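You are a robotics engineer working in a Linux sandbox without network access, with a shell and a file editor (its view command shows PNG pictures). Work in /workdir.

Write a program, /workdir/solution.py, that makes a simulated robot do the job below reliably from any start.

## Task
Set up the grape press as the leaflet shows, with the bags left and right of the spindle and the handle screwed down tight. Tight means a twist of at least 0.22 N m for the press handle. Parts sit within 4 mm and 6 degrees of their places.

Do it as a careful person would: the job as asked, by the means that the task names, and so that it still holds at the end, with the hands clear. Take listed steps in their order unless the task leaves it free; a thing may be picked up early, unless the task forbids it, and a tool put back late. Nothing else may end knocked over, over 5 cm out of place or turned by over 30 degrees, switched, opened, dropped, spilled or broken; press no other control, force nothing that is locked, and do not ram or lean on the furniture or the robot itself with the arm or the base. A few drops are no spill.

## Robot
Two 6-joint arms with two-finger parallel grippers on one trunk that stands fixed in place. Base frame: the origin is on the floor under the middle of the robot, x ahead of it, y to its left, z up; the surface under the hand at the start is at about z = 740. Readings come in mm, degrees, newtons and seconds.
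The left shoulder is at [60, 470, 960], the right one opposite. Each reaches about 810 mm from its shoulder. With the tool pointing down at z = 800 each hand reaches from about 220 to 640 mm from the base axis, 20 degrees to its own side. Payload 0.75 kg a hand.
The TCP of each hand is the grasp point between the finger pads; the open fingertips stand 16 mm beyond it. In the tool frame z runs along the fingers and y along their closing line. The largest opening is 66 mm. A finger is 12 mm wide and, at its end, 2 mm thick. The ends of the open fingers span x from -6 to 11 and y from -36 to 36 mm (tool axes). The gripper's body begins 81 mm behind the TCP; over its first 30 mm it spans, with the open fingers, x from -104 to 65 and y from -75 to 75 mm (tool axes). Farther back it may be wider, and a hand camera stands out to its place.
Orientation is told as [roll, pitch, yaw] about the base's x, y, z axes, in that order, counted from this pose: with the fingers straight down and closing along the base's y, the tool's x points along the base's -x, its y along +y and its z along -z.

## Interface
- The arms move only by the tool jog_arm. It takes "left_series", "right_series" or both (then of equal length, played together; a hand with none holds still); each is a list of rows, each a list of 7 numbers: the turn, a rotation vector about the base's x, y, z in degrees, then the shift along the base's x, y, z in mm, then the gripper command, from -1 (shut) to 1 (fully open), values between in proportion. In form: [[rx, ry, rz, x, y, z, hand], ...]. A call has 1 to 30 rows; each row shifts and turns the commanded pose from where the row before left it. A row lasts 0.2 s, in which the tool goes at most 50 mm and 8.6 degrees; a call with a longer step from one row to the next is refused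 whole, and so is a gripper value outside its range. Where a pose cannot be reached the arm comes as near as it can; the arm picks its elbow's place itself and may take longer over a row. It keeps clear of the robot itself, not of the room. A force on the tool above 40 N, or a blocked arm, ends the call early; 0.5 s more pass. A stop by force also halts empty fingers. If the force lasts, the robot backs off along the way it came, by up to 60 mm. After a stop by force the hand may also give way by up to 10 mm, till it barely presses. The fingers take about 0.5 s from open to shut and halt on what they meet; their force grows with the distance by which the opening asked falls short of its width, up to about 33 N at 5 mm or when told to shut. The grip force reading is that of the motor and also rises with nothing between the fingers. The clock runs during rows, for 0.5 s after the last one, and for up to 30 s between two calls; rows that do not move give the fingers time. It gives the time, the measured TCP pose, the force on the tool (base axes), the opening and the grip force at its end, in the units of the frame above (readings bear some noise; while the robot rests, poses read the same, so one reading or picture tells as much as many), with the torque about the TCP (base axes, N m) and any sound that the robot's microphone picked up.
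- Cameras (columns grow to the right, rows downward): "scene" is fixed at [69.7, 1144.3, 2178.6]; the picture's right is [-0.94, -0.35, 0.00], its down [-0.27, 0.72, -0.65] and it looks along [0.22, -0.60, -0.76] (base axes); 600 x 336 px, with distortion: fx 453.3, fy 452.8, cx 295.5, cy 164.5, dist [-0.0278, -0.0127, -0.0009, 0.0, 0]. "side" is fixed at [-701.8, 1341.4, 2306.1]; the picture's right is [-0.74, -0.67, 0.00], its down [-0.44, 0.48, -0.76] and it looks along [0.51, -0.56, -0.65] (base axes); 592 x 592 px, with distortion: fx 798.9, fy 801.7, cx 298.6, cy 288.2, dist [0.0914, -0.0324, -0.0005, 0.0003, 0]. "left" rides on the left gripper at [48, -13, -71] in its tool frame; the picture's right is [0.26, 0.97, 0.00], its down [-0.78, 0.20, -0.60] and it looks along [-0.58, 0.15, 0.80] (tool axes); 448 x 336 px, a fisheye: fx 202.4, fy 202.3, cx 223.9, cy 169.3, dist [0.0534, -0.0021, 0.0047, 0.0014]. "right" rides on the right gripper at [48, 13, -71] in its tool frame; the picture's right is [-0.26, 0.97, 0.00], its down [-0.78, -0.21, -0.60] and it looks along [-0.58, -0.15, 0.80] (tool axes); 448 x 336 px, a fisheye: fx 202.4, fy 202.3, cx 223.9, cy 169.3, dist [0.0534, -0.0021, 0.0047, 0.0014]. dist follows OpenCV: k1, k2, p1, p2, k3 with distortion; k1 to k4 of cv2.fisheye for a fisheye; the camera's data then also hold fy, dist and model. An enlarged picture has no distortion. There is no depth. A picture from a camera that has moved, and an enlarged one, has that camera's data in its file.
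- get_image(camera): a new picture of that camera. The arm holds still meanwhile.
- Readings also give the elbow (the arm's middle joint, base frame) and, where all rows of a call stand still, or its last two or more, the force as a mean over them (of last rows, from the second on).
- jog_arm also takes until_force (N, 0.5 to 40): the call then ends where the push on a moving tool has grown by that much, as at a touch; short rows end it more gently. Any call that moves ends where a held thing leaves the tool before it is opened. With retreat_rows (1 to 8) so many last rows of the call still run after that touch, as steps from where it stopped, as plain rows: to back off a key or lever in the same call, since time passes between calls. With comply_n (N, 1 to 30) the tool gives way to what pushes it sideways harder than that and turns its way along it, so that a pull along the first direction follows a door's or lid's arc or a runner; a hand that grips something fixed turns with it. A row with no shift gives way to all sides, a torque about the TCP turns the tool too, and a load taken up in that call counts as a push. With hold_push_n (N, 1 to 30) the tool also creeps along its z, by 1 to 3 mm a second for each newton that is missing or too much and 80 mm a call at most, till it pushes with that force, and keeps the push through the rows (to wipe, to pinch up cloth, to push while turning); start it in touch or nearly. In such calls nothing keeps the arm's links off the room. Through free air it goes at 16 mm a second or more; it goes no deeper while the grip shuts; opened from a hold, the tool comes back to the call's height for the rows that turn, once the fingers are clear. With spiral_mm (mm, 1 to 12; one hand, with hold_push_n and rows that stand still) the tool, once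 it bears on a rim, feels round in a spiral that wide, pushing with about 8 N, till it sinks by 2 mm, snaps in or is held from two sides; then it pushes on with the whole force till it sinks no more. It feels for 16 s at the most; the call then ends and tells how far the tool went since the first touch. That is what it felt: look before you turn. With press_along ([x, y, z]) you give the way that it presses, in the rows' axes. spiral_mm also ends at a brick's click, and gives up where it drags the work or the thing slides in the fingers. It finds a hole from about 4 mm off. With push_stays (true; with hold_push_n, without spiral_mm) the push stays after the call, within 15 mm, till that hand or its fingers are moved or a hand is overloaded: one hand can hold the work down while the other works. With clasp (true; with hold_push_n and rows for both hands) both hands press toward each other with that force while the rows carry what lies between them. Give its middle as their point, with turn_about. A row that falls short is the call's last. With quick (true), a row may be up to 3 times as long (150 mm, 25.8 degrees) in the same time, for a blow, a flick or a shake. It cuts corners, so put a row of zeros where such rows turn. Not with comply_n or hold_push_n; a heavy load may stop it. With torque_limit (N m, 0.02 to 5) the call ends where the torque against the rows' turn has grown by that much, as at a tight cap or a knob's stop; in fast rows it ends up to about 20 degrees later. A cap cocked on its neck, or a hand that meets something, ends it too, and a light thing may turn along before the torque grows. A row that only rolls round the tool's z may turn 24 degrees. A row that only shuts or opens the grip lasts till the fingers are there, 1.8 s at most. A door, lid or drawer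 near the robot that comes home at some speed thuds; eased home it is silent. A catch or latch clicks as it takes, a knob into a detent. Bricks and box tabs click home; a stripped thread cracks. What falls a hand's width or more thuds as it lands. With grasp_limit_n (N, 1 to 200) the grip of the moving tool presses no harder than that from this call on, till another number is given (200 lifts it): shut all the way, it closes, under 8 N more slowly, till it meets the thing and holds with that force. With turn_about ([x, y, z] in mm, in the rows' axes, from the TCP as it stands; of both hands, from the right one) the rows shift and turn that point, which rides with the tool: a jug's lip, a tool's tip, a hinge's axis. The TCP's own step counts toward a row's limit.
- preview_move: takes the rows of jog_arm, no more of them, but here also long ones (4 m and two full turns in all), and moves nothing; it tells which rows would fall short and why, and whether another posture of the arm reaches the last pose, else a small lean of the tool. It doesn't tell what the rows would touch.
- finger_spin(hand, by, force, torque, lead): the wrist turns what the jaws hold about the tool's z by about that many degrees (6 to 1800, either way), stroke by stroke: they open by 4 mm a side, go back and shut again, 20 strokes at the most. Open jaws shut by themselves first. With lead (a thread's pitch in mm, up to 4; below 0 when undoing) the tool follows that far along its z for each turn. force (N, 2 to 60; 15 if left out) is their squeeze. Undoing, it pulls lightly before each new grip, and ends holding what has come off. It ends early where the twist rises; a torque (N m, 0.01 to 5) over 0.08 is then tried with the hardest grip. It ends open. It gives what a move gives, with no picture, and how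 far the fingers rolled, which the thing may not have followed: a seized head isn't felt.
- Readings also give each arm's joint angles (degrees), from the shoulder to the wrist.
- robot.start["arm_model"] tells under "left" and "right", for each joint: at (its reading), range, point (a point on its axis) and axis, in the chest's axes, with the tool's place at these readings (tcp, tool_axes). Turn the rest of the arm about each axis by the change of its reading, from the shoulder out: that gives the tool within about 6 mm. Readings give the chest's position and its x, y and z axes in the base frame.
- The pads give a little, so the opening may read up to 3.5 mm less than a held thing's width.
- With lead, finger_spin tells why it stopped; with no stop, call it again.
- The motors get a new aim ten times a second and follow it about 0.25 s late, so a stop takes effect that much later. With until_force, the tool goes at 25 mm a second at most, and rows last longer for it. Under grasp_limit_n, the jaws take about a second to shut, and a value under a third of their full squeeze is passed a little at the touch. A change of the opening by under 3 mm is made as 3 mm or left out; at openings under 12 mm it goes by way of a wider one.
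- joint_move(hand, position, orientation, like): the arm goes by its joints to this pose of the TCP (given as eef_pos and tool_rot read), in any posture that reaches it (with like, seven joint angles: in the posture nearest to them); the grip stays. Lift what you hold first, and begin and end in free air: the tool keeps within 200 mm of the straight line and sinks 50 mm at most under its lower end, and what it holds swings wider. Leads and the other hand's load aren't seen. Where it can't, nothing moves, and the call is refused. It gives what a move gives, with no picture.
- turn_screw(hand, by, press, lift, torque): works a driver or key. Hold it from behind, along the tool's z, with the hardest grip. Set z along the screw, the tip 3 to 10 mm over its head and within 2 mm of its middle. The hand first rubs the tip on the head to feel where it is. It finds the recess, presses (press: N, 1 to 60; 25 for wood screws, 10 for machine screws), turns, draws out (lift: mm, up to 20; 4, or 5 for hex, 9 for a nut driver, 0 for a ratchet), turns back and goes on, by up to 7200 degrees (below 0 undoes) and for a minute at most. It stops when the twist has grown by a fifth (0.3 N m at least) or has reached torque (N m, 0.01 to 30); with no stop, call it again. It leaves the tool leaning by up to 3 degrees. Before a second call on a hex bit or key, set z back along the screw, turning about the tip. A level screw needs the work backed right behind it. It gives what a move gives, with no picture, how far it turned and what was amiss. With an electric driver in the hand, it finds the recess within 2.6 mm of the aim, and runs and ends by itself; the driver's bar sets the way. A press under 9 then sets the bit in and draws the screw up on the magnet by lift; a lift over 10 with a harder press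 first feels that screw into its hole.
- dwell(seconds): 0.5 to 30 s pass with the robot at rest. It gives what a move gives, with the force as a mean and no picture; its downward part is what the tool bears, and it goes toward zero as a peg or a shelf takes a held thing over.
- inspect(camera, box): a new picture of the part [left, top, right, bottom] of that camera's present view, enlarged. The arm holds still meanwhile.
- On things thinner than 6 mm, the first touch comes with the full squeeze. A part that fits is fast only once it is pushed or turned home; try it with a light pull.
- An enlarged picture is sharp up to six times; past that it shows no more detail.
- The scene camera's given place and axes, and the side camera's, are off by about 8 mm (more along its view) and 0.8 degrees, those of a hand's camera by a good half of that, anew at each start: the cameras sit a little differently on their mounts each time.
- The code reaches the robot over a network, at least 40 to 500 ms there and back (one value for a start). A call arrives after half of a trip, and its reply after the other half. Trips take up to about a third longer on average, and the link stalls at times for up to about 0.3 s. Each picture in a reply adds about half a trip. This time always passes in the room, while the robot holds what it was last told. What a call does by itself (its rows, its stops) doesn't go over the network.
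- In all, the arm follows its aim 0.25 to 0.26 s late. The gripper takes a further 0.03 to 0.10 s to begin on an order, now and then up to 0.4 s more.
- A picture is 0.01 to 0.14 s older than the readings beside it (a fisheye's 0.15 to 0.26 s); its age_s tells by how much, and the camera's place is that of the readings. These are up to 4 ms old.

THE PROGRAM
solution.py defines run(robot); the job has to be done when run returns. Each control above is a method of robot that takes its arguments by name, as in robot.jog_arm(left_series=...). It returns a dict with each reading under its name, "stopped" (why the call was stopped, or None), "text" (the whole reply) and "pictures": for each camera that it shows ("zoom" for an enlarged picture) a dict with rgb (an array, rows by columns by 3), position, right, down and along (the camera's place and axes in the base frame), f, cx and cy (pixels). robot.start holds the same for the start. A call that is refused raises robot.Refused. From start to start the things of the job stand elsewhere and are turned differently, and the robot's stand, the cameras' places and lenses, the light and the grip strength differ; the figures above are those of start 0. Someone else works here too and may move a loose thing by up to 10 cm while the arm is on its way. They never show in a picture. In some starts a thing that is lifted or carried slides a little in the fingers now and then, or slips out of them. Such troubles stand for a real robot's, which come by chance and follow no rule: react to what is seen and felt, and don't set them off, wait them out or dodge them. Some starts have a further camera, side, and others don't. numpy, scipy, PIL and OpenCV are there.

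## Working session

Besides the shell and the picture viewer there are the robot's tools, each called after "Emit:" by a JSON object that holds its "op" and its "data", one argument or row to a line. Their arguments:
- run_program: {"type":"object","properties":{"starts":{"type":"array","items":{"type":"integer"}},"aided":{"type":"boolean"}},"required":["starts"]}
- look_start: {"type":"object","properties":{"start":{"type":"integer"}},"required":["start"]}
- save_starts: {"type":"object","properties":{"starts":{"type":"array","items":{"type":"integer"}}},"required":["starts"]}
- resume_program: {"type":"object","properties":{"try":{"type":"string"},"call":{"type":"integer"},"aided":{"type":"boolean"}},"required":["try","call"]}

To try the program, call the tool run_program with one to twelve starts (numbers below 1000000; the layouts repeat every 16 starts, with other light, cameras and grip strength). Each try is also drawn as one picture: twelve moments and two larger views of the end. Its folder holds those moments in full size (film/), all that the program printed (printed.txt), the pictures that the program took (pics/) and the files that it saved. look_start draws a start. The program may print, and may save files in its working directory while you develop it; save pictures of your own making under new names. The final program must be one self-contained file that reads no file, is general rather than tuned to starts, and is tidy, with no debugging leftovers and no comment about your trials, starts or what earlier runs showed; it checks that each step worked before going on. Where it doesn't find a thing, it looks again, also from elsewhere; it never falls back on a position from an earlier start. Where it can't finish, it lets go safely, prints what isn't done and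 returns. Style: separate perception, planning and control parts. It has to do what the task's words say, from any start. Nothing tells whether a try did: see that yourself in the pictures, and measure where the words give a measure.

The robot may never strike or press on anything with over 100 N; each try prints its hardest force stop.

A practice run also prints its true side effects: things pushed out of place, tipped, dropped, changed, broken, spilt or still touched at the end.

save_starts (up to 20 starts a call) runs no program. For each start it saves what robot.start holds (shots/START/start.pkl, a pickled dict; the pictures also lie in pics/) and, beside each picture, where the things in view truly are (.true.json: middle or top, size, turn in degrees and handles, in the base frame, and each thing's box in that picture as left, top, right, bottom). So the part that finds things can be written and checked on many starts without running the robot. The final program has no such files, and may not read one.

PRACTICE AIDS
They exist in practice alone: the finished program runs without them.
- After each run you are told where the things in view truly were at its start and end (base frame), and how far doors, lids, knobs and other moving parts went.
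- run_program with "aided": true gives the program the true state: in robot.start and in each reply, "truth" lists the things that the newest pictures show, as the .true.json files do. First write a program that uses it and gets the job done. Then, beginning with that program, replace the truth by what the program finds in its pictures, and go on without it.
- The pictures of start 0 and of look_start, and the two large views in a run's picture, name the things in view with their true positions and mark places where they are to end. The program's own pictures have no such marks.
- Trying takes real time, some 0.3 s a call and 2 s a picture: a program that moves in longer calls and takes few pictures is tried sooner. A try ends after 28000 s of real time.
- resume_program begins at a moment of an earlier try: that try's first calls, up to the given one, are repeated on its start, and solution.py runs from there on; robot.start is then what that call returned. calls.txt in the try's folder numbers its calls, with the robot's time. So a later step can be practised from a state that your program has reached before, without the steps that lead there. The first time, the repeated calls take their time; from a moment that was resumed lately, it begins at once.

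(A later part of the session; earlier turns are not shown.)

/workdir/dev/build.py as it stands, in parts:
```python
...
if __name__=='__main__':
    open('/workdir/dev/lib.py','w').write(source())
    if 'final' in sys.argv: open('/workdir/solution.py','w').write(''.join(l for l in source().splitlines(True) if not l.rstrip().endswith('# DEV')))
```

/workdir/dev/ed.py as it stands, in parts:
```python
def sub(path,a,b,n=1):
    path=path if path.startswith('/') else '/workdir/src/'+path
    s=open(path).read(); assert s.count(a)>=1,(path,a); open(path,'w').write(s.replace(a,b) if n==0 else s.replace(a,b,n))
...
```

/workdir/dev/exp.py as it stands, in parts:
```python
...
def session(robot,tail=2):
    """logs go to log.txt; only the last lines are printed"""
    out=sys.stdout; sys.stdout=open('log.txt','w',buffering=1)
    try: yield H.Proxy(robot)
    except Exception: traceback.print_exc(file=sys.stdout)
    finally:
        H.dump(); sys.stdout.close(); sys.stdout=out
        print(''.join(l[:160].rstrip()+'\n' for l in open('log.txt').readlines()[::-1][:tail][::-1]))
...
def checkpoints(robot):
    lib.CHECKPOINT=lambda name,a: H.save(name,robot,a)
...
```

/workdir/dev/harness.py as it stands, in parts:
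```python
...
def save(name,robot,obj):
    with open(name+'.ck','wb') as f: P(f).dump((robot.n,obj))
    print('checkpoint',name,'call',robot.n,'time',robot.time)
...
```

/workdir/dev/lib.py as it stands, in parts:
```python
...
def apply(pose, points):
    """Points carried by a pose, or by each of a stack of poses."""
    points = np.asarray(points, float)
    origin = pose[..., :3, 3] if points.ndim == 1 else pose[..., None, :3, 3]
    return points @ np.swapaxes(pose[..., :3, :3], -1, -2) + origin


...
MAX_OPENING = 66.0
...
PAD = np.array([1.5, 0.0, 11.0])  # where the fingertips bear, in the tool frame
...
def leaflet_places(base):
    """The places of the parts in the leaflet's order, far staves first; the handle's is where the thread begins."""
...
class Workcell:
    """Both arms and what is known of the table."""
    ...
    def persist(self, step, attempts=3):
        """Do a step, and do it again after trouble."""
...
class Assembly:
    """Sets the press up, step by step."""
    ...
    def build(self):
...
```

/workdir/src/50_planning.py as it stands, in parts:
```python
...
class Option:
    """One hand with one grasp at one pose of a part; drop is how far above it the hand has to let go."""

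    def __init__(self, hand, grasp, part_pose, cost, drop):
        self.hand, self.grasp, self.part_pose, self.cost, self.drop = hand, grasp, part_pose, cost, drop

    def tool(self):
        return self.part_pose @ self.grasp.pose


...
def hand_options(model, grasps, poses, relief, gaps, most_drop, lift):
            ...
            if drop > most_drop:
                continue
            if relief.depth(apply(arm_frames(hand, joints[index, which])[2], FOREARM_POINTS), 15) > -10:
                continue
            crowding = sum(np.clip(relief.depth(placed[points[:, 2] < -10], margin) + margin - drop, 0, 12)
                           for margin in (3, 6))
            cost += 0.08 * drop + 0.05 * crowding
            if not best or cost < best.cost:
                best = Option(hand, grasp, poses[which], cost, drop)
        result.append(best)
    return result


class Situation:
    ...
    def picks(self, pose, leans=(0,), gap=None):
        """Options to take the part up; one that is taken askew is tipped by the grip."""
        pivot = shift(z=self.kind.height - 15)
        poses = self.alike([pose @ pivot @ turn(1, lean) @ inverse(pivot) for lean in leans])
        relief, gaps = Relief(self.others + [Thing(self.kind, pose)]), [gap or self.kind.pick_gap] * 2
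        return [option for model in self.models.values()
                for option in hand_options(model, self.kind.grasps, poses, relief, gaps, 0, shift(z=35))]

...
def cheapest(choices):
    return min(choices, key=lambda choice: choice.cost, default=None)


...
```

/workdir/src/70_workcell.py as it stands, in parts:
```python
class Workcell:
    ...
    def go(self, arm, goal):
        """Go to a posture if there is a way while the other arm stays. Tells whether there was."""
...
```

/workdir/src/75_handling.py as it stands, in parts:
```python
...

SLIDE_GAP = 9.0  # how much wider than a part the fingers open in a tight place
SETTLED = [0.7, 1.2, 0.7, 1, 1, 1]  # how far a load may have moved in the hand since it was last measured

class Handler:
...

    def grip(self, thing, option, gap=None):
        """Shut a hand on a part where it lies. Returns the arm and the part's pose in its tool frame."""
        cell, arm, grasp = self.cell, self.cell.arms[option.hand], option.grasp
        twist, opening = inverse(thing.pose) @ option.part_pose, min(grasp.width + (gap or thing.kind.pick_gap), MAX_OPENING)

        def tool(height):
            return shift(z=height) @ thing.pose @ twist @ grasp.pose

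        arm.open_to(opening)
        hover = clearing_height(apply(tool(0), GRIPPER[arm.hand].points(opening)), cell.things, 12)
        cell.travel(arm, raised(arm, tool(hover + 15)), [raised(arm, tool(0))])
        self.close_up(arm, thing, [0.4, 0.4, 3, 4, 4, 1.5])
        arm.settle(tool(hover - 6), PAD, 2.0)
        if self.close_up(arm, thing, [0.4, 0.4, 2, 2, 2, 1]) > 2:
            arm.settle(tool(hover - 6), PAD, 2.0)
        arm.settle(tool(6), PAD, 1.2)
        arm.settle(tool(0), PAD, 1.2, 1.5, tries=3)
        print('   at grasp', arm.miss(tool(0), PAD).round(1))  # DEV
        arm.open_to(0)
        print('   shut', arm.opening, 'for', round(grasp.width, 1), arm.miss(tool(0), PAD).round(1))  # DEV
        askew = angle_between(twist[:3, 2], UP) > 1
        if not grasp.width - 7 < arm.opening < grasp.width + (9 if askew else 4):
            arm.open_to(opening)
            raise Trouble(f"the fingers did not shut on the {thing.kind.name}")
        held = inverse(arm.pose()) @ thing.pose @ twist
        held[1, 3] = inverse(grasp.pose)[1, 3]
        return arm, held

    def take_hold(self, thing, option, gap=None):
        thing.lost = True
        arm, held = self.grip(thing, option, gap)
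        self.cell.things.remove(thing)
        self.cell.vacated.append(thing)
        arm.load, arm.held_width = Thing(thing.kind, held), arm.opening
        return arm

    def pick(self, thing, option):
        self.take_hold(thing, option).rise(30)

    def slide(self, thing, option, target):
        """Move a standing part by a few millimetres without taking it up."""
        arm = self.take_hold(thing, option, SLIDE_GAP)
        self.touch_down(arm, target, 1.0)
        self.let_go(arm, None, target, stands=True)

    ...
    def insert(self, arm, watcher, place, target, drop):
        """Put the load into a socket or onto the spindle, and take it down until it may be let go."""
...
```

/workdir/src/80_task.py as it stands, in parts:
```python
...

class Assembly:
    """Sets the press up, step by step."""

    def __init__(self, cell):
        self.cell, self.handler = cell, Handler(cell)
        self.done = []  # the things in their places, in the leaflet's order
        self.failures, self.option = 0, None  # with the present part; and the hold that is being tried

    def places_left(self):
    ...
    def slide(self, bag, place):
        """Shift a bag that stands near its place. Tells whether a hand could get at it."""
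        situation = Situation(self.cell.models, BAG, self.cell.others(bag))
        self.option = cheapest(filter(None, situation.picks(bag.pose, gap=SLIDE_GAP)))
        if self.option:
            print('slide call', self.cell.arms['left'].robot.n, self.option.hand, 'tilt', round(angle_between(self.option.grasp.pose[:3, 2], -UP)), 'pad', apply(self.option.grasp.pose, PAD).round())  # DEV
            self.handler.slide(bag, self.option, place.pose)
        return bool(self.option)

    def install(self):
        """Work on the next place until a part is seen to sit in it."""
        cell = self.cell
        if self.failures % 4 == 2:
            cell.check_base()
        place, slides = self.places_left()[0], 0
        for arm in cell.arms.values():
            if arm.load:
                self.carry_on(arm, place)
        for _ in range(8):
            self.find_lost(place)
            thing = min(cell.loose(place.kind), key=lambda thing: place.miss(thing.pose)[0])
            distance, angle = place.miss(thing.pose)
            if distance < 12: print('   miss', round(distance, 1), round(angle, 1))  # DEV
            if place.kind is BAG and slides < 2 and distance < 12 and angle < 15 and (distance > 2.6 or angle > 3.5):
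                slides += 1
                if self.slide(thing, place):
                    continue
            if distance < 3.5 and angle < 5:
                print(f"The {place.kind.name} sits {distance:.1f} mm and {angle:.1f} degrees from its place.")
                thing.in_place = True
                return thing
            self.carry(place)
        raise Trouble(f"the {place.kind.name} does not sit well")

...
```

```bash
cd /workdir; cat > /tmp/e1.py <<'EOF'
import sys; sys.path.insert(0,'/workdir/dev')
from ed import *
sub('50_planning.py','''    """One hand with one grasp at one pose of a part; drop is how far above it the hand has to let go."""

    def __init__(self, hand, grasp, part_pose, cost, drop):
        self.hand, self.grasp, self.part_pose, self.cost, self.drop = hand, grasp, part_pose, cost, drop
''','''    """One hand with one grasp at one pose of a part.

    Drop is how far above that pose the hand has to let go, and gap how much wider than the part the fingers open.
    """

    def __init__(self, hand, grasp, part_pose, cost, drop, gap):
        self.hand, self.grasp, self.part_pose, self.cost, self.drop, self.gap = hand, grasp, part_pose, cost, drop, gap
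''')
sub('50_planning.py','best = Option(hand, grasp, poses[which], cost, drop)','best = Option(hand, grasp, poses[which], cost, drop, gaps[1])')
sub('75_handling.py','''SLIDE_GAP = 9.0  # how much wider than a part the fingers open in a tight place
''','')
sub('75_handling.py','def grip(self, thing, option, gap=None):','def grip(self, thing, option):')
sub('75_handling.py','min(grasp.width + (gap or thing.kind.pick_gap), MAX_OPENING)','min(grasp.width + option.gap, MAX_OPENING)')
sub('75_handling.py','def take_hold(self, thing, option, gap=None):','def take_hold(self, thing, option):')
sub('75_handling.py','self.grip(thing, option, gap)','self.grip(thing, option)')
sub('75_handling.py','self.take_hold(thing, option, SLIDE_GAP)','self.take_hold(thing, option)')
sub('80_task.py','self.option = cheapest(filter(None, situation.picks(bag.pose, gap=SLIDE_GAP)))','self.option = cheapest(option for gap in (11, 14, 18) for option in situation.picks(bag.pose, gap=gap) if option)')
sub('80_task.py',"'pad', apply(self.option.grasp.pose, PAD).round())","'pad', apply(self.option.grasp.pose, PAD).round(), 'gap', self.option.gap, 'cost %.1f' % self.option.cost)")
sub('80_task.py',"(distance > 2.6 or angle > 3.5)","(distance > SLIDE_FROM or angle > 3.5)")
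sub('80_task.py',"class Assembly:","SLIDE_FROM = 2.6  # a bag that stands farther than this from its place is shifted\n\n\nclass Assembly:")
EOF
cat dev/ed.py; python3 /tmp/e1.py && python3 dev/build.py; cat dev/harness.py; cat src/70_workcell.py
```

```text
def sub(path,a,b,n=1):
    path=path if path.startswith('/') else '/workdir/src/'+path
    s=open(path).read(); assert s.count(a)>=1,(path,a); open(path,'w').write(s.replace(a,b) if n==0 else s.replace(a,b,n))
def cut(path,a,b,new):
    """replace from the start of a up to (not including) b; b None = to the end"""
    path=path if path.startswith('/') else '/workdir/src/'+path
    s=open(path).read(); i=s.index(a); j=len(s) if b is None else s.index(b,i); open(path,'w').write(s[:i]+new+s[j:])
"""dev only: logging robot proxy + checkpoints"""
import pickle, os, time, numpy as np
T={}; T0=time.time()
import lib
np.set_printoptions(suppress=True,linewidth=200)
class Proxy:
    def __init__(s,robot,n=0): s._r=robot; s.n=n; s.Refused=robot.Refused; s.start=robot.start; s.truth=robot.start.get('truth'); s.time=0
    def __getattr__(s,name):
        f=getattr(s._r,name)
        def call(**k):
            s.n+=1; t=time.time(); r=f(**k); T.setdefault(name,[]).append(time.time()-t)
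            if r.get('truth'): s.truth=r['truth']
            s.time=r.get('time_s',s.time)
            snd=[(k,v) for k,v in r.items() if 'sound' in k and v]
            if snd: print('   SOUND',s.n,snd)
            if r.get('stopped'): print('   STOPPED',s.n,r['stopped'])
            return r
        return call
class P(pickle.Pickler):
    def persistent_id(s,o):
        if isinstance(o,Proxy): return 'robot'
        if isinstance(o,lib.Kind): return [k for k,v in vars(lib).items() if v is o][0]
class U(pickle.Unpickler):
    def persistent_load(s,i): return s.robot if i=='robot' else getattr(lib,i)
def save(name,robot,obj):
    with open(name+'.ck','wb') as f: P(f).dump((robot.n,obj))
    print('checkpoint',name,'call',robot.n,'time',robot.time)
def load(path,robot=None):
    with open(path if path.startswith('/') else f'/workdir/runs/{path}.ck','rb') as f:
        u=U(f); u.robot=robot; n,obj=u.load()
    if robot is not None: robot.n=n
    return obj
VIEWS=[]; ROBOT=[]; FITS=[]
_pic=lib.Arm.picture
def flush(keep):
    while len(VIEWS)>keep:
        d=VIEWS.pop(0); v=lib.View({k:x for k,x in d['view'].picture.items()},d['view'].pose,d['view'].screens); v.doubt=d['view'].doubt
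        v.rgb=v.picture['rgb']=None; v.screens=[(s.corners.astype(np.float32),p) for s,p in v.screens]; d['view']=v
        with open('views.pk','ab') as f: P(f).dump(d)
def picture(s,*a,**k):
    v=_pic(s,*a,**k); v.n=s.robot.n; ROBOT[:]=[s.robot]; VIEWS.append(dict(n=s.robot.n,hand=s.hand,readings=s.readings.copy(),opening=s.opening,view=v)); flush(6); return v
lib.Arm.picture=picture
_bf=lib.best_fit
def best_fit(kind,pose,views,spread,frame=None,**k):
    import inspect
    f=_bf(kind,pose,views,spread,frame,**k)
    if ROBOT:
        word={'spacer':'block'}.get(kind.name,kind.name); m=lib.apply(f.pose,kind.middle)
        t=min([t for t in ROBOT[0].truth or [] if word in t['name']],key=lambda t:np.linalg.norm(m-t['centre']),default=None)
        f.truth=t and np.r_[m-t['centre'],t['tilt']]
        FITS.append(dict(by=inspect.stack()[2].function,n=ROBOT[0].n,kind=kind,pose=pose,spread=spread,frame=frame,views=[getattr(v,'n',None) for v in views],fit=f.pose,share=f.share,truth=t))
    return f
def _wrap(kind,pose,views,spread,frame=None,widenings=(1,2,4)): return best_fit(kind,pose,views,spread,frame,widenings=widenings)
lib.best_fit=_wrap
def views(run,only=None):
    import glob,cv2
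    out=[]; files=iter(sorted((p for p in glob.glob(f'/workdir/runs/{run}/pics/*.png') if '/000_' not in p),key=lambda p:int(os.path.basename(p).split('_')[0])))
    with open(f'/workdir/runs/{run}/views.pk','rb') as f:
        while f.peek(1):
            u=U(f); u.robot=None; d=u.load(); v=d['view']; name=next(files)
            if only is not None and d['n'] not in only: continue
            v.rgb=v.picture['rgb']=cv2.imread(name)[:,:,::-1].copy()
            v.screens=[(lib.Solid(c),p) for c,p in v.screens]; out.append(d)
    return out
lib.Arm.interrupted=False; lib.Thing.lost=False
def dump():
    import resource
    pickle.dump(lib.LOG,open('glides.pk','wb')); flush(0); P(open('fits.pk','wb')).dump(FITS)
    print('wall',round(time.time()-T0),'cpu',round(time.process_time()),'MB',resource.getrusage(0).ru_maxrss//1024,{k:(len(v),round(sum(v))) for k,v in T.items()})


class Workcell:
    """Both arms and what is known of the table."""

    def __init__(self, robot):
        self.arms = {hand: Arm(robot, hand) for hand in HANDS}
        self.things = [Thing(STAND, shift(z=TABLE_Z)), Thing(UNSEEN, shift(z=TABLE_Z))]
        self.base = None
        self.vacated = []  # the things that were picked up, as they stood

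    @property
    def models(self):
        return {hand: arm.model for hand, arm in self.arms.items()}

    def space(self, arm, other_joints=None):
        other = self.arms[OTHER[arm.hand]]
        things = self.things if self.base is None else self.things + [Thing(MOVED, self.base)]
        return Space(arm.model, things, other.balls(other_joints), arm.opening, arm.load)

    def go(self, arm, goal):
        """Go to a posture if there is a way while the other arm stays. Tells whether there was."""
        space = self.space(arm)
        up = not arm.synchronised and space.climb(arm.joints(), 20)
        if up:
            arm.play(arm.aims_through(arm.paced(up, 18) if len(up) > 1 else up))
            arm.synchronise()
        return any(map(arm.follow, itertools.islice(space.routes(arm.joints(), goal), 5)))

    def travel(self, arm, goal, later=()):
        """Go to a posture; the other arm makes way for it, and for the postures that come later."""
        if self.space(arm).apart(np.array([goal, *later])).min() > 20 and self.go(arm, goal):
            return
        self.park(self.arms[OTHER[arm.hand]])
        if not self.go(arm, goal):
            raise Trouble(f"the {arm.hand} arm finds no free way")

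    def park(self, arm):
        if np.abs(arm.joints() - PARKED).max() > 5 and not self.go(arm, PARKED):
            raise Trouble(f"the {arm.hand} arm finds no free way back")

    def recover(self):
        """After trouble, note a load that has gone, get the hands clear and make sure of their aims."""
        for arm in self.arms.values():
            arm.wait(1.0)
            if arm.load and arm.opening < arm.held_width - 6:
                fallen = Thing(arm.load.kind, upright(arm.load_pose(), TABLE_Z))
                arm.load, fallen.lost = None, True
                self.things.append(fallen)
            if not arm.load and arm.grip == -1:
                arm.open_to(arm.opening + 12)
            arm.regain_aim(0 if self.space(arm).free(arm.joints(), 15) else 30)

    def persist(self, step, attempts=3):
        """Do a step, and do it again after trouble."""
        for attempt in range(attempts):
            try:
                if attempt:
                    self.recover()
                return step()
            except Trouble as trouble:
                reason = str(trouble)
                print(f"Trouble: {reason}.")
        raise GiveUp(reason)

    def screens(self, but=()):
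        """All solids that may hide something."""
        owners = [thing for thing in self.things if len(thing.kind.edges) or thing.kind is STAND] + list(self.arms.values())
        solids = [solid for owner in owners if owner not in but for solid in owner.solids()]
        for arm in self.arms.values():
            if arm.load and arm.load not in but and arm not in but:
                solids += Thing(arm.load.kind, arm.load_pose()).solids()
        return solids

    def wake(self):
        """Bring both arms from wherever they stand to their own sides."""
        for arm in sorted(self.arms.values(), key=lambda arm: MIRROR[arm.hand] * arm.aim[1, 3]):
            arm.regain_aim(0)
            self.travel(arm, PARKED)

    def free_looks(self, arm, target, distances, margin, elevations=range(15, 90, 10)):
        postures = look_postures(arm.model, target, distances, elevations)
        postures = postures[np.random.default_rng(0).permutation(len(postures))[:900]]
        return postures[self.space(arm).free(postures, margin)]

    def sight_base(self, arm, rough):
        """Measure the base from where the arm is. While the arm's errors are unknown, find it first."""
        pose, spread = self.base, [0.7, 0.7, 0.7, 4, 4, 4]
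        if rough:
            middle = find_base(arm.picture())
            if middle is None:
                return None
            pose, spread = shift(middle[0], middle[1], TABLE_Z), [3.5, 3.5, 4.5, 9, 9, 10]
        view = arm.picture(apply(pose, BASE.solids[0].corners), border=0.12)
        view.screens = self.screens(but=self.loose(BASE))
        fits = [fit_pose(BASE, pose, [view], spread, pose @ shift(z=SOCKET_TOP))]
        while fits[-1].share < 0.7 and len(fits) < 4:
            pose = max(fits, key=lambda fit: fit.share).pose
            fits.append(fit_pose(BASE, pose, [view], [3, 3, 3, 4, 4, 7], pose @ shift(z=SOCKET_TOP)))
        fit = max(fits, key=lambda fit: fit.share)
        return Sighting(arm.hand, arm.readings, view, fit) if fit.share > 0.55 and fit.count > 150 else None

    def learn(self, sightings):
        start = shift(535, 0, TABLE_Z) if self.base is None else self.base
        models, self.base = calibrate(self.models, start, sightings)
        for hand, arm in self.arms.items():
            arm.model = models[hand]

    def calibrate_arms(self):
        """Look at the base from many postures, to learn where it is and how each arm misreads."""
        sightings = []
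        for hand, arm in self.arms.items():
            self.park(self.arms[OTHER[hand]])
            target = np.array([535, -50, TABLE_Z + 50]) if self.base is None else apply(self.base, [0, 0, 50])
            postures = self.free_looks(arm, target, [420], 60, [45, 55, 65])
            for posture in spread_postures(postures, 6):
                if self.go(arm, posture):
                    sightings += filter(None, [self.sight_base(arm, rough=True)])
                if any(sighting.hand == hand for sighting in sightings):
                    break
            else:
                raise Trouble("the base is not to be seen")
            self.learn(sightings)
            self.things[1:] = [Thing(CLUTTER, self.base), Thing(BASE, self.base), Thing(LEAFLET, self.base)]
            postures = self.free_looks(arm, apply(self.base, [0, 0, 50]), [240, 300, 380], 50, range(25, 80, 10))
            for posture in spread_postures(postures, 12):
                if self.go(arm, posture):
                    sightings += filter(None, [self.sight_base(arm, sum(s.hand == hand for s in sightings) < 4)])
                    self.learn(sightings)
            if sum(sighting.hand == hand for sighting in sightings) < 6:
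                raise Trouble(f"the {hand} camera does not see the base well")
            self.park(arm)
        self.things[1:] = [Thing(CLUTTER, self.base), Thing(BASE, self.base), Thing(LEAFLET, self.base)]

    def check_base(self):
        """Look whether the base has been pushed aside; if so, what sits in it has gone along."""
        arm, steps = min(self.arms.values(), key=lambda arm: bool(arm.load)), []
        postures = self.free_looks(arm, apply(self.base, [0, 0, 50]), [300, 380], 40, range(25, 70, 10))
        for posture in spread_postures(postures, 3):
            sighting = self.go(arm, posture) and self.sight_base(arm, rough=False)
            if sighting:
                steps.append(step_between(self.base, arm.blank_view().pose @ sighting.seen @ shift(z=-SOCKET_TOP)))
        self.park(arm)
        _, _, yaw, x, y, _ = np.median(steps, 0) if len(steps) > 1 else np.zeros(6)
        print('   base check', np.round(steps, 1))  # DEV
        if np.hypot(x, y) > 2 or abs(yaw) > 1.5:
            before, self.base = self.base, shift(x, y) @ self.base @ turn(2, yaw)
            for thing in self.things:
                if thing.kind is BASE or thing.in_place:
                    thing.pose = self.base @ inverse(before) @ thing.pose

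    def overlook(self, arm, target, distances, turn_away=0):
        """A wide picture of a place, from as steeply above as the arm can manage."""
        postures = self.free_looks(arm, target, distances, 30, range(35, 95, 10))
        steepness = -unit(target - arm.model.camera(postures)[:, :3, 3])[:, 2]
        order = np.argsort(np.abs(postures - arm.joints()).max(1) / 600 - steepness)
        if not any(self.go(arm, posture) for posture in postures[np.roll(order, -turn_away)[:15:5]]):
            return None
        view = arm.picture()
        view.screens = [solid for any_arm in self.arms.values() for solid in any_arm.solids()]
        return view

    def overlook_table(self, turn_away=0):
        views = []
        for hand, arm in self.arms.items():
            self.park(self.arms[OTHER[hand]])
            for x, y in ((-110, 420), (110, 420), (110, 200), (-110, 200), (-190, 30)):
                views.append(self.overlook(arm, apply(self.base, [x, -MIRROR[hand] * y, 0]), [340, 400], turn_away))
            self.park(arm)
        return [view for view in views if view]

    def others(self, thing):
        return [other for other in self.things if other is not thing]

    def loose(self, kind):
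        return [thing for thing in self.things if thing.kind is kind and not thing.in_place]

    def survey(self):
        """Find all the parts on the table; look again from other postures while any is missing."""
        wanted = {FULL_RACK: 1, BAG: 2, HOOP: 1, BOARD: 1, SPACER: 2, WASHER: 1, HANDLE: 1}
        views, middle = [], self.base[:2, 3]
        for turn_away in (0, 12, 40):
            views += self.overlook_table(turn_away)
            found = [Thing(BASE, self.base)]
            for kind, count in wanted.items():
                screens = [solid for thing in found for solid in thing.solids()]
                fits = spot(kind, [view.behind(screens) for view in views], middle - [310, 650], middle + [290, 650], count)
                found += [Thing(kind, fit.pose) for fit in fits]
            if len(found) == 1 + sum(wanted.values()):
                break
        else:
            missing = [kind.name for kind, count in wanted.items() if sum(thing.kind is kind for thing in found) < count]
            raise Trouble("not found: " + ", ".join(missing))
        rack = found.pop(1).pose
        self.things = [Thing(STAND, shift(z=TABLE_Z)), Thing(LEAFLET, self.base), Thing(RACK, rack), *found]
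        self.things += [Thing(STAVE, rack @ slot) for slot in RACK_SLOTS]

    def find_again(self, thing, guesses):
        """Look for a part at some poses, then round them from several sides, then all over the table.

        Returns the arm that has it in view, if one has.
        """
        screens = self.screens(but=[thing, *self.arms.values()])
        last, views = thing.middle(), []

        def search(middle, reach):
            seen = [view.behind(screens) for view in views]
            fits = [best_fit(thing.kind, pose, seen, [0.4, 0.4, 3, 3, 3, 1], widenings=[1]) for pose in guesses]
            fits = [fit for fit in fits if fit.share > 0.65 and fit.count > 25]
            fits = fits or spot(thing.kind, seen, middle[:2] - reach, middle[:2] + reach)
            if fits:
                log('again', thing.kind.name, max(fits, key=lambda fit: fit.share), thing.pose)  # DEV
                thing.found_at(max(fits, key=lambda fit: fit.share).pose)
            return bool(fits)

        nearer, farther = sorted(self.arms.values(), key=lambda arm: np.linalg.norm(SHOULDER[arm.hand] - last))
        for arm, turn_away in ((nearer, 0), (nearer, 25), (farther, 0)):
            self.park(self.arms[OTHER[arm.hand]])
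            views += filter(None, [self.overlook(arm, last, [280, 350], turn_away)])
            if views and search(last, 180):
                return arm
        self.park(farther)
        views += self.overlook_table()
        if not search(self.base[:3, 3], np.array([310, 650])):
            raise GiveUp(f"the {thing.kind.name} is not to be found standing on the table")
        return None
```

```bash
cd /workdir; cat > solution.py <<'EOF'
import sys; sys.path.insert(0,'/workdir/dev')
from exp import *
def run(robot):
    with session(robot,tail=0) as robot:
        checkpoints(robot); c=Workcell(robot); a=Assembly(c); lib.SLIDE_FROM=0.0
        for step in (c.wake,c.calibrate_arms,c.survey): c.persist(step)
        H.save('survey',robot,a)
        a.places_left=lambda:leaflet_places(c.base)[len(a.done):2]
        lib.CHECKPOINT=lambda *a:None; a.screw_down=lambda:None
        a.build()
EOF
```

```text
(no output)
```

Emit:
{"op": "run_program", "data": {
  "starts": [64,66,67,73,76,79],
  "aided": true
}}

```text
start 64: the program ran to its end; ended at 618 s after 425 calls; force stops 0; side effects: none; picture: runs/035_start64/film.png
truly, at the start (base frame, mm): oak stave middle [365.0, 394.0, 803.0], turned -98.0 degrees; oak stave middle [359.0, 350.0, 803.0], turned -98.0 degrees; oak stave middle [353.0, 307.0, 803.0], turned -98.0 degrees; oak stave middle [346.0, 263.0, 803.0], turned -98.0 degrees; oak stave middle [444.0, 383.0, 803.0], turned -98.0 degrees; oak stave middle [438.0, 339.0, 803.0], turned -98.0 degrees; oak stave middle [432.0, 295.0, 803.0], turned -98.0 degrees; oak stave middle [426.0, 252.0, 803.0], turned -98.0 degrees; iron hoop middle [693.0, -330.0, 751.0], turned 89.0 degrees; grape bag middle [441.0, -168.0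, 775.0], turned -67.0 degrees; grape bag middle [603.0, -175.0, 775.0], turned 83.0 degrees; pressing board middle [421.0, -392.0, 755.0], turned -180.0 degrees; spacer block middle [649.0, 244.0, 752.0], turned 40.0 degrees; spacer block middle [545.0, 233.0, 752.0], turned -142.0 degrees; thrust washer middle [612.0, 401.0, 744.0], turned -2.0 degrees; press handle middle [329.0, -53.0, 753.0], turned -107.0 degrees
truly, at the end (base frame, mm): oak stave middle [365.0, 394.0, 803.0], turned -98.0 degrees; oak stave middle [359.0, 350.0, 803.0], turned -98.0 degrees; oak stave middle [353.0, 307.0, 803.0], turned -98.0 degrees; oak stave middle [346.0, 263.0, 803.0], turned -98.0 degrees; oak stave middle [444.0, 383.0, 803.0], turned -98.0 degrees; oak stave middle [438.0, 339.0, 803.0], turned -98.0 degrees; oak stave middle [432.0, 295.0, 803.0], turned -98.0 degrees; oak stave middle [426.0, 252.0, 803.0], turned -98.0 degrees; iron hoop middle [693.0, -330.0, 751.0], turned 89.0 degrees; grape bag middle [511.0, 79.0, 815.0], turned 90.0 degrees; grape bag middle [512.0, 20.0, 815.0], turned -86.0 degrees; pressing board middle [421.0, -392.0, 755.0], turned -180.0 degrees; spacer block middle [649.0, 244.0, 752.0], turned 40.0 degrees; spacer block middle [545.0, 233.0, 752.0], turned -142.0 degrees; thrust washer middle [612.0, 401.0, 744.0], turned -2.0 degrees; press handle middle [329.0, -53.0, 753.0], turned -107.0 degrees

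start 66: the program ran to its end; ended at 515 s after 382 calls; force stops 0; side effects: none; picture: runs/035_start66/film.png
truly, at the start (base frame, mm): oak stave middle [365.0, 275.0, 803.0], turned -98.0 degrees; oak stave middle [359.0, 232.0, 803.0], turned -98.0 degrees; oak stave middle [353.0, 188.0, 803.0], turned -98.0 degrees; oak stave middle [348.0, 144.0, 803.0], turned -98.0 degrees; oak stave middle [445.0, 264.0, 803.0], turned -98.0 degrees; oak stave middle [439.0, 221.0, 803.0], turned -98.0 degrees; oak stave middle [433.0, 177.0, 803.0], turned -98.0 degrees; oak stave middle [427.0, 134.0, 803.0], turned -98.0 degrees; iron hoop middle [657.0, -430.0, 751.0], turned 70.0 degrees; grape bag middle [418.0, -217.0, 775.0], turned 78.0 degrees; grape bag middle [612.0, -249.0, 775.0], turned -57.0 degrees; pressing board middle [424.0, -408.0, 755.0], turned 94.0 degrees; spacer block middle [574.0, 308.0, 752.0], turned -57.0 degrees; spacer block middle [614.0, 202.0, 752.0], turned -167.0 degrees; thrust washer middle [689.0, 348.0, 744.0], turned -7.0 degrees; press handle middle [318.0, -135.0, 753.0], turned -93.0 degrees
truly, at the end (base frame, mm): oak stave middle [365.0, 275.0, 803.0], turned -98.0 degrees; oak stave middle [359.0, 232.0, 803.0], turned -98.0 degrees; oak stave middle [353.0, 188.0, 803.0], turned -98.0 degrees; oak stave middle [348.0, 144.0, 803.0], turned -98.0 degrees; oak stave middle [445.0, 264.0, 803.0], turned -98.0 degrees; oak stave middle [439.0, 221.0, 803.0], turned -98.0 degrees; oak stave middle [433.0, 177.0, 803.0], turned -98.0 degrees; oak stave middle [427.0, 134.0, 803.0], turned -98.0 degrees; iron hoop middle [657.0, -430.0, 751.0], turned 70.0 degrees; grape bag middle [509.0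, -20.0, 815.0], turned 90.0 degrees; grape bag middle [510.0, -80.0, 815.0], turned -90.0 degrees; pressing board middle [424.0, -408.0, 755.0], turned 94.0 degrees; spacer block middle [574.0, 308.0, 752.0], turned -57.0 degrees; spacer block middle [614.0, 202.0, 752.0], turned -167.0 degrees; thrust washer middle [689.0, 348.0, 744.0], turned -7.0 degrees; press handle middle [318.0, -135.0, 753.0], turned -93.0 degrees

start 67: the program ran to its end; ended at 723 s after 492 calls; force stops 0; side effects: none; picture: runs/035_start67/film.png
truly, at the start (base frame, mm): oak stave middle [449.0, 324.0, 803.0], turned -110.0 degrees; oak stave middle [434.0, 283.0, 803.0], turned -110.0 degrees; oak stave middle [419.0, 242.0, 803.0], turned -110.0 degrees; oak stave middle [404.0, 200.0, 803.0], turned -110.0 degrees; oak stave middle [524.0, 297.0, 803.0], turned -110.0 degrees; oak stave middle [509.0, 256.0, 803.0], turned -110.0 degrees; oak stave middle [495.0, 215.0, 803.0], turned -110.0 degrees; oak stave middle [480.0, 173.0, 803.0], turned -110.0 degrees; iron hoop middle [613.0, -365.0, 751.0], turned 67.0 degrees; grape bag middle [407.0, -260.0, 775.0], turned 139.0 degrees; grape bag middle [617.0, -200.0, 775.0], turned -102.0 degrees; pressing board middle [419.0, -460.0, 755.0], turned 103.0 degrees; spacer block middle [636.0, 239.0, 752.0], turned -120.0 degrees; spacer block middle [426.0, 465.0, 752.0], turned -48.0 degrees; thrust washer middle [645.0, 379.0, 744.0], turned 27.0 degrees; press handle middle [375.0, -54.0, 753.0], turned 84.0 degrees
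truly, at the end (base frame, mm): oak stave middle [449.0, 324.0, 803.0], turned -110.0 degrees; oak stave middle [434.0, 283.0, 803.0], turned -110.0 degrees; oak stave middle [419.0, 242.0, 803.0], turned -110.0 degrees; oak stave middle [404.0, 200.0, 803.0], turned -110.0 degrees; oak stave middle [524.0, 297.0, 803.0], turned -110.0 degrees; oak stave middle [509.0, 256.0, 803.0], turned -110.0 degrees; oak stave middle [495.0, 215.0, 803.0], turned -110.0 degrees; oak stave middle [480.0, 173.0, 803.0], turned -110.0 degrees; iron hoop middle [613.0, -365.0, 751.0], turned 67.0 degrees; grape bag middle [561.0, 29.0, 815.0], turned 90.0 degrees; grape bag middle [563.0, -29.0, 815.0], turned -82.0 degrees; pressing board middle [419.0, -460.0, 755.0], turned 103.0 degrees; spacer block middle [636.0, 239.0, 752.0], turned -120.0 degrees; spacer block middle [426.0, 465.0, 752.0], turned -48.0 degrees; thrust washer middle [645.0, 379.0, 744.0], turned 27.0 degrees; press handle middle [375.0, -54.0, 753.0], turned 84.0 degrees

start 73: the program ran to its end; ended at 527 s after 330 calls; force stops 0; side effects: none; picture: runs/035_start73/film.png
truly, at the start (base frame, mm): oak stave middle [338.0, 201.0, 803.0], turned -91.0 degrees; oak stave middle [337.0, 157.0, 803.0], turned -91.0 degrees; oak stave middle [335.0, 113.0, 803.0], turned -91.0 degrees; oak stave middle [334.0, 69.0, 803.0], turned -91.0 degrees; oak stave middle [418.0, 199.0, 803.0], turned -91.0 degrees; oak stave middle [417.0, 155.0, 803.0], turned -91.0 degrees; oak stave middle [415.0, 111.0, 803.0], turned -91.0 degrees; oak stave middle [414.0, 67.0, 803.0], turned -91.0 degrees; iron hoop middle [612.0, -571.0, 751.0], turned -156.0 degrees; grape bag middle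 [433.0, -377.0, 775.0], turned 127.0 degrees; grape bag middle [545.0, -377.0, 775.0], turned -16.0 degrees; pressing board middle [406.0, -519.0, 755.0], turned -78.0 degrees; spacer block middle [625.0, 249.0, 752.0], turned 61.0 degrees; spacer block middle [400.0, 281.0, 752.0], turned -90.0 degrees; thrust washer middle [559.0, 107.0, 744.0], turned -54.0 degrees; press handle middle [311.0, -102.0, 753.0], turned 99.0 degrees
truly, at the end (base frame, mm): oak stave middle [338.0, 201.0, 803.0], turned -91.0 degrees; oak stave middle [337.0, 157.0, 803.0], turned -91.0 degrees; oak stave middle [335.0, 113.0, 803.0], turned -91.0 degrees; oak stave middle [334.0, 69.0, 803.0], turned -91.0 degrees; oak stave middle [418.0, 199.0, 803.0], turned -91.0 degrees; oak stave middle [417.0, 155.0, 803.0], turned -91.0 degrees; oak stave middle [415.0, 111.0, 803.0], turned -91.0 degrees; oak stave middle [414.0, 67.0, 803.0], turned -91.0 degrees; iron hoop middle [612.0, -571.0, 751.0], turned -156.0 degrees; grape bag middle [511.0, -180.0, 815.0], turned -91.0 degrees; grape bag middle [510.0, -121.0, 815.0], turned 90.0 degrees; pressing board middle [406.0, -519.0, 755.0], turned -78.0 degrees; spacer block middle [625.0, 249.0, 752.0], turned 61.0 degrees; spacer block middle [400.0, 281.0, 752.0], turned -90.0 degrees; thrust washer middle [559.0, 107.0, 744.0], turned -54.0 degrees; press handle middle [311.0, -102.0, 753.0], turned 99.0 degrees

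start 76: the program ran to its end; ended at 482 s after 350 calls; force stops 0; side effects: gp pan is still touched; picture: runs/035_start76/film.png
truly, at the start (base frame, mm): oak stave middle [353.0, 163.0, 803.0], turned -93.0 degrees; oak stave middle [350.0, 119.0, 803.0], turned -93.0 degrees; oak stave middle [348.0, 75.0, 803.0], turned -93.0 degrees; oak stave middle [345.0, 31.0, 803.0], turned -93.0 degrees; oak stave middle [432.0, 159.0, 803.0], turned -93.0 degrees; oak stave middle [430.0, 115.0, 803.0], turned -93.0 degrees; oak stave middle [428.0, 71.0, 803.0], turned -93.0 degrees; oak stave middle [425.0, 27.0, 803.0], turned -93.0 degrees; iron hoop middle [574.0, -584.0, 751.0], turned -22.0 degrees; grape bag middle [443.0, -300.0, 775.0], turned -85.0 degrees; grape bag middle [528.0, -400.0, 775.0], turned 79.0 degrees; pressing board middle [370.0, -534.0, 755.0], turned -161.0 degrees; spacer block middle [642.0, 243.0, 752.0], turned 17.0 degrees; spacer block middle [560.0, 205.0, 752.0], turned 50.0 degrees; thrust washer middle [592.0, 92.0, 744.0], turned -56.0 degrees; press handle middle [320.0, -175.0, 753.0], turned 83.0 degrees
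truly, at the end (base frame, mm): oak stave middle [353.0, 163.0, 803.0], turned -93.0 degrees; oak stave middle [350.0, 119.0, 803.0], turned -93.0 degrees; oak stave middle [348.0, 75.0, 803.0], turned -93.0 degrees; oak stave middle [345.0, 31.0, 803.0], turned -93.0 degrees; oak stave middle [432.0, 159.0, 803.0], turned -93.0 degrees; oak stave middle [430.0, 115.0, 803.0], turned -93.0 degrees; oak stave middle [428.0, 71.0, 803.0], turned -93.0 degrees; oak stave middle [425.0, 27.0, 803.0], turned -93.0 degrees; iron hoop middle [574.0, -584.0, 751.0], turned -22.0 degrees; grape bag middle [508.0, -121.0, 815.0], turned 90.0 degrees; grape bag middle [513.0, -179.0, 815.0], turned -90.0 degrees; pressing board middle [370.0, -534.0, 755.0], turned -161.0 degrees; spacer block middle [642.0, 243.0, 752.0], turned 17.0 degrees; spacer block middle [560.0, 205.0, 752.0], turned 50.0 degrees; thrust washer middle [592.0, 92.0, 744.0], turned -56.0 degrees; press handle middle [320.0, -175.0, 753.0], turned 83.0 degrees

start 79: the program ran to its end; ended at 516 s after 390 calls; force stops 0; side effects: none; picture: runs/035_start79/film.png
truly, at the start (base frame, mm): oak stave middle [488.0, 219.0, 803.0], turned -86.0 degrees; oak stave middle [491.0, 175.0, 803.0], turned -86.0 degrees; oak stave middle [494.0, 131.0, 803.0], turned -86.0 degrees; oak stave middle [497.0, 87.0, 803.0], turned -86.0 degrees; oak stave middle [568.0, 224.0, 803.0], turned -86.0 degrees; oak stave middle [571.0, 180.0, 803.0], turned -86.0 degrees; oak stave middle [574.0, 136.0, 803.0], turned -86.0 degrees; oak stave middle [577.0, 92.0, 803.0], turned -86.0 degrees; iron hoop middle [726.0, -470.0, 751.0], turned 20.0 degrees; grape bag middle [442.0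, -331.0, 775.0], turned -130.0 degrees; grape bag middle [658.0, -293.0, 775.0], turned -139.0 degrees; pressing board middle [468.0, -482.0, 755.0], turned -132.0 degrees; spacer block middle [444.0, 318.0, 752.0], turned 116.0 degrees; spacer block middle [675.0, 371.0, 752.0], turned -12.0 degrees; thrust washer middle [744.0, 246.0, 744.0], turned 151.0 degrees; press handle middle [332.0, -139.0, 753.0], turned -123.0 degrees
truly, at the end (base frame, mm): oak stave middle [488.0, 219.0, 803.0], turned -86.0 degrees; oak stave middle [491.0, 175.0, 803.0], turned -86.0 degrees; oak stave middle [494.0, 131.0, 803.0], turned -86.0 degrees; oak stave middle [497.0, 87.0, 803.0], turned -86.0 degrees; oak stave middle [568.0, 224.0, 803.0], turned -86.0 degrees; oak stave middle [571.0, 180.0, 803.0], turned -86.0 degrees; oak stave middle [574.0, 136.0, 803.0], turned -86.0 degrees; oak stave middle [577.0, 92.0, 803.0], turned -86.0 degrees; iron hoop middle [726.0, -470.0, 751.0], turned 20.0 degrees; grape bag middle [560.0, -70.0, 815.0], turned 89.0 degrees; grape bag middle [560.0, -131.0, 815.0], turned -90.0 degrees; pressing board middle [468.0, -482.0, 755.0], turned -132.0 degrees; spacer block middle [444.0, 318.0, 752.0], turned 116.0 degrees; spacer block middle [675.0, 371.0, 752.0], turned -12.0 degrees; thrust washer middle [744.0, 246.0, 744.0], turned 151.0 degrees; press handle middle [332.0, -139.0, 753.0], turned -123.0 degrees
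```

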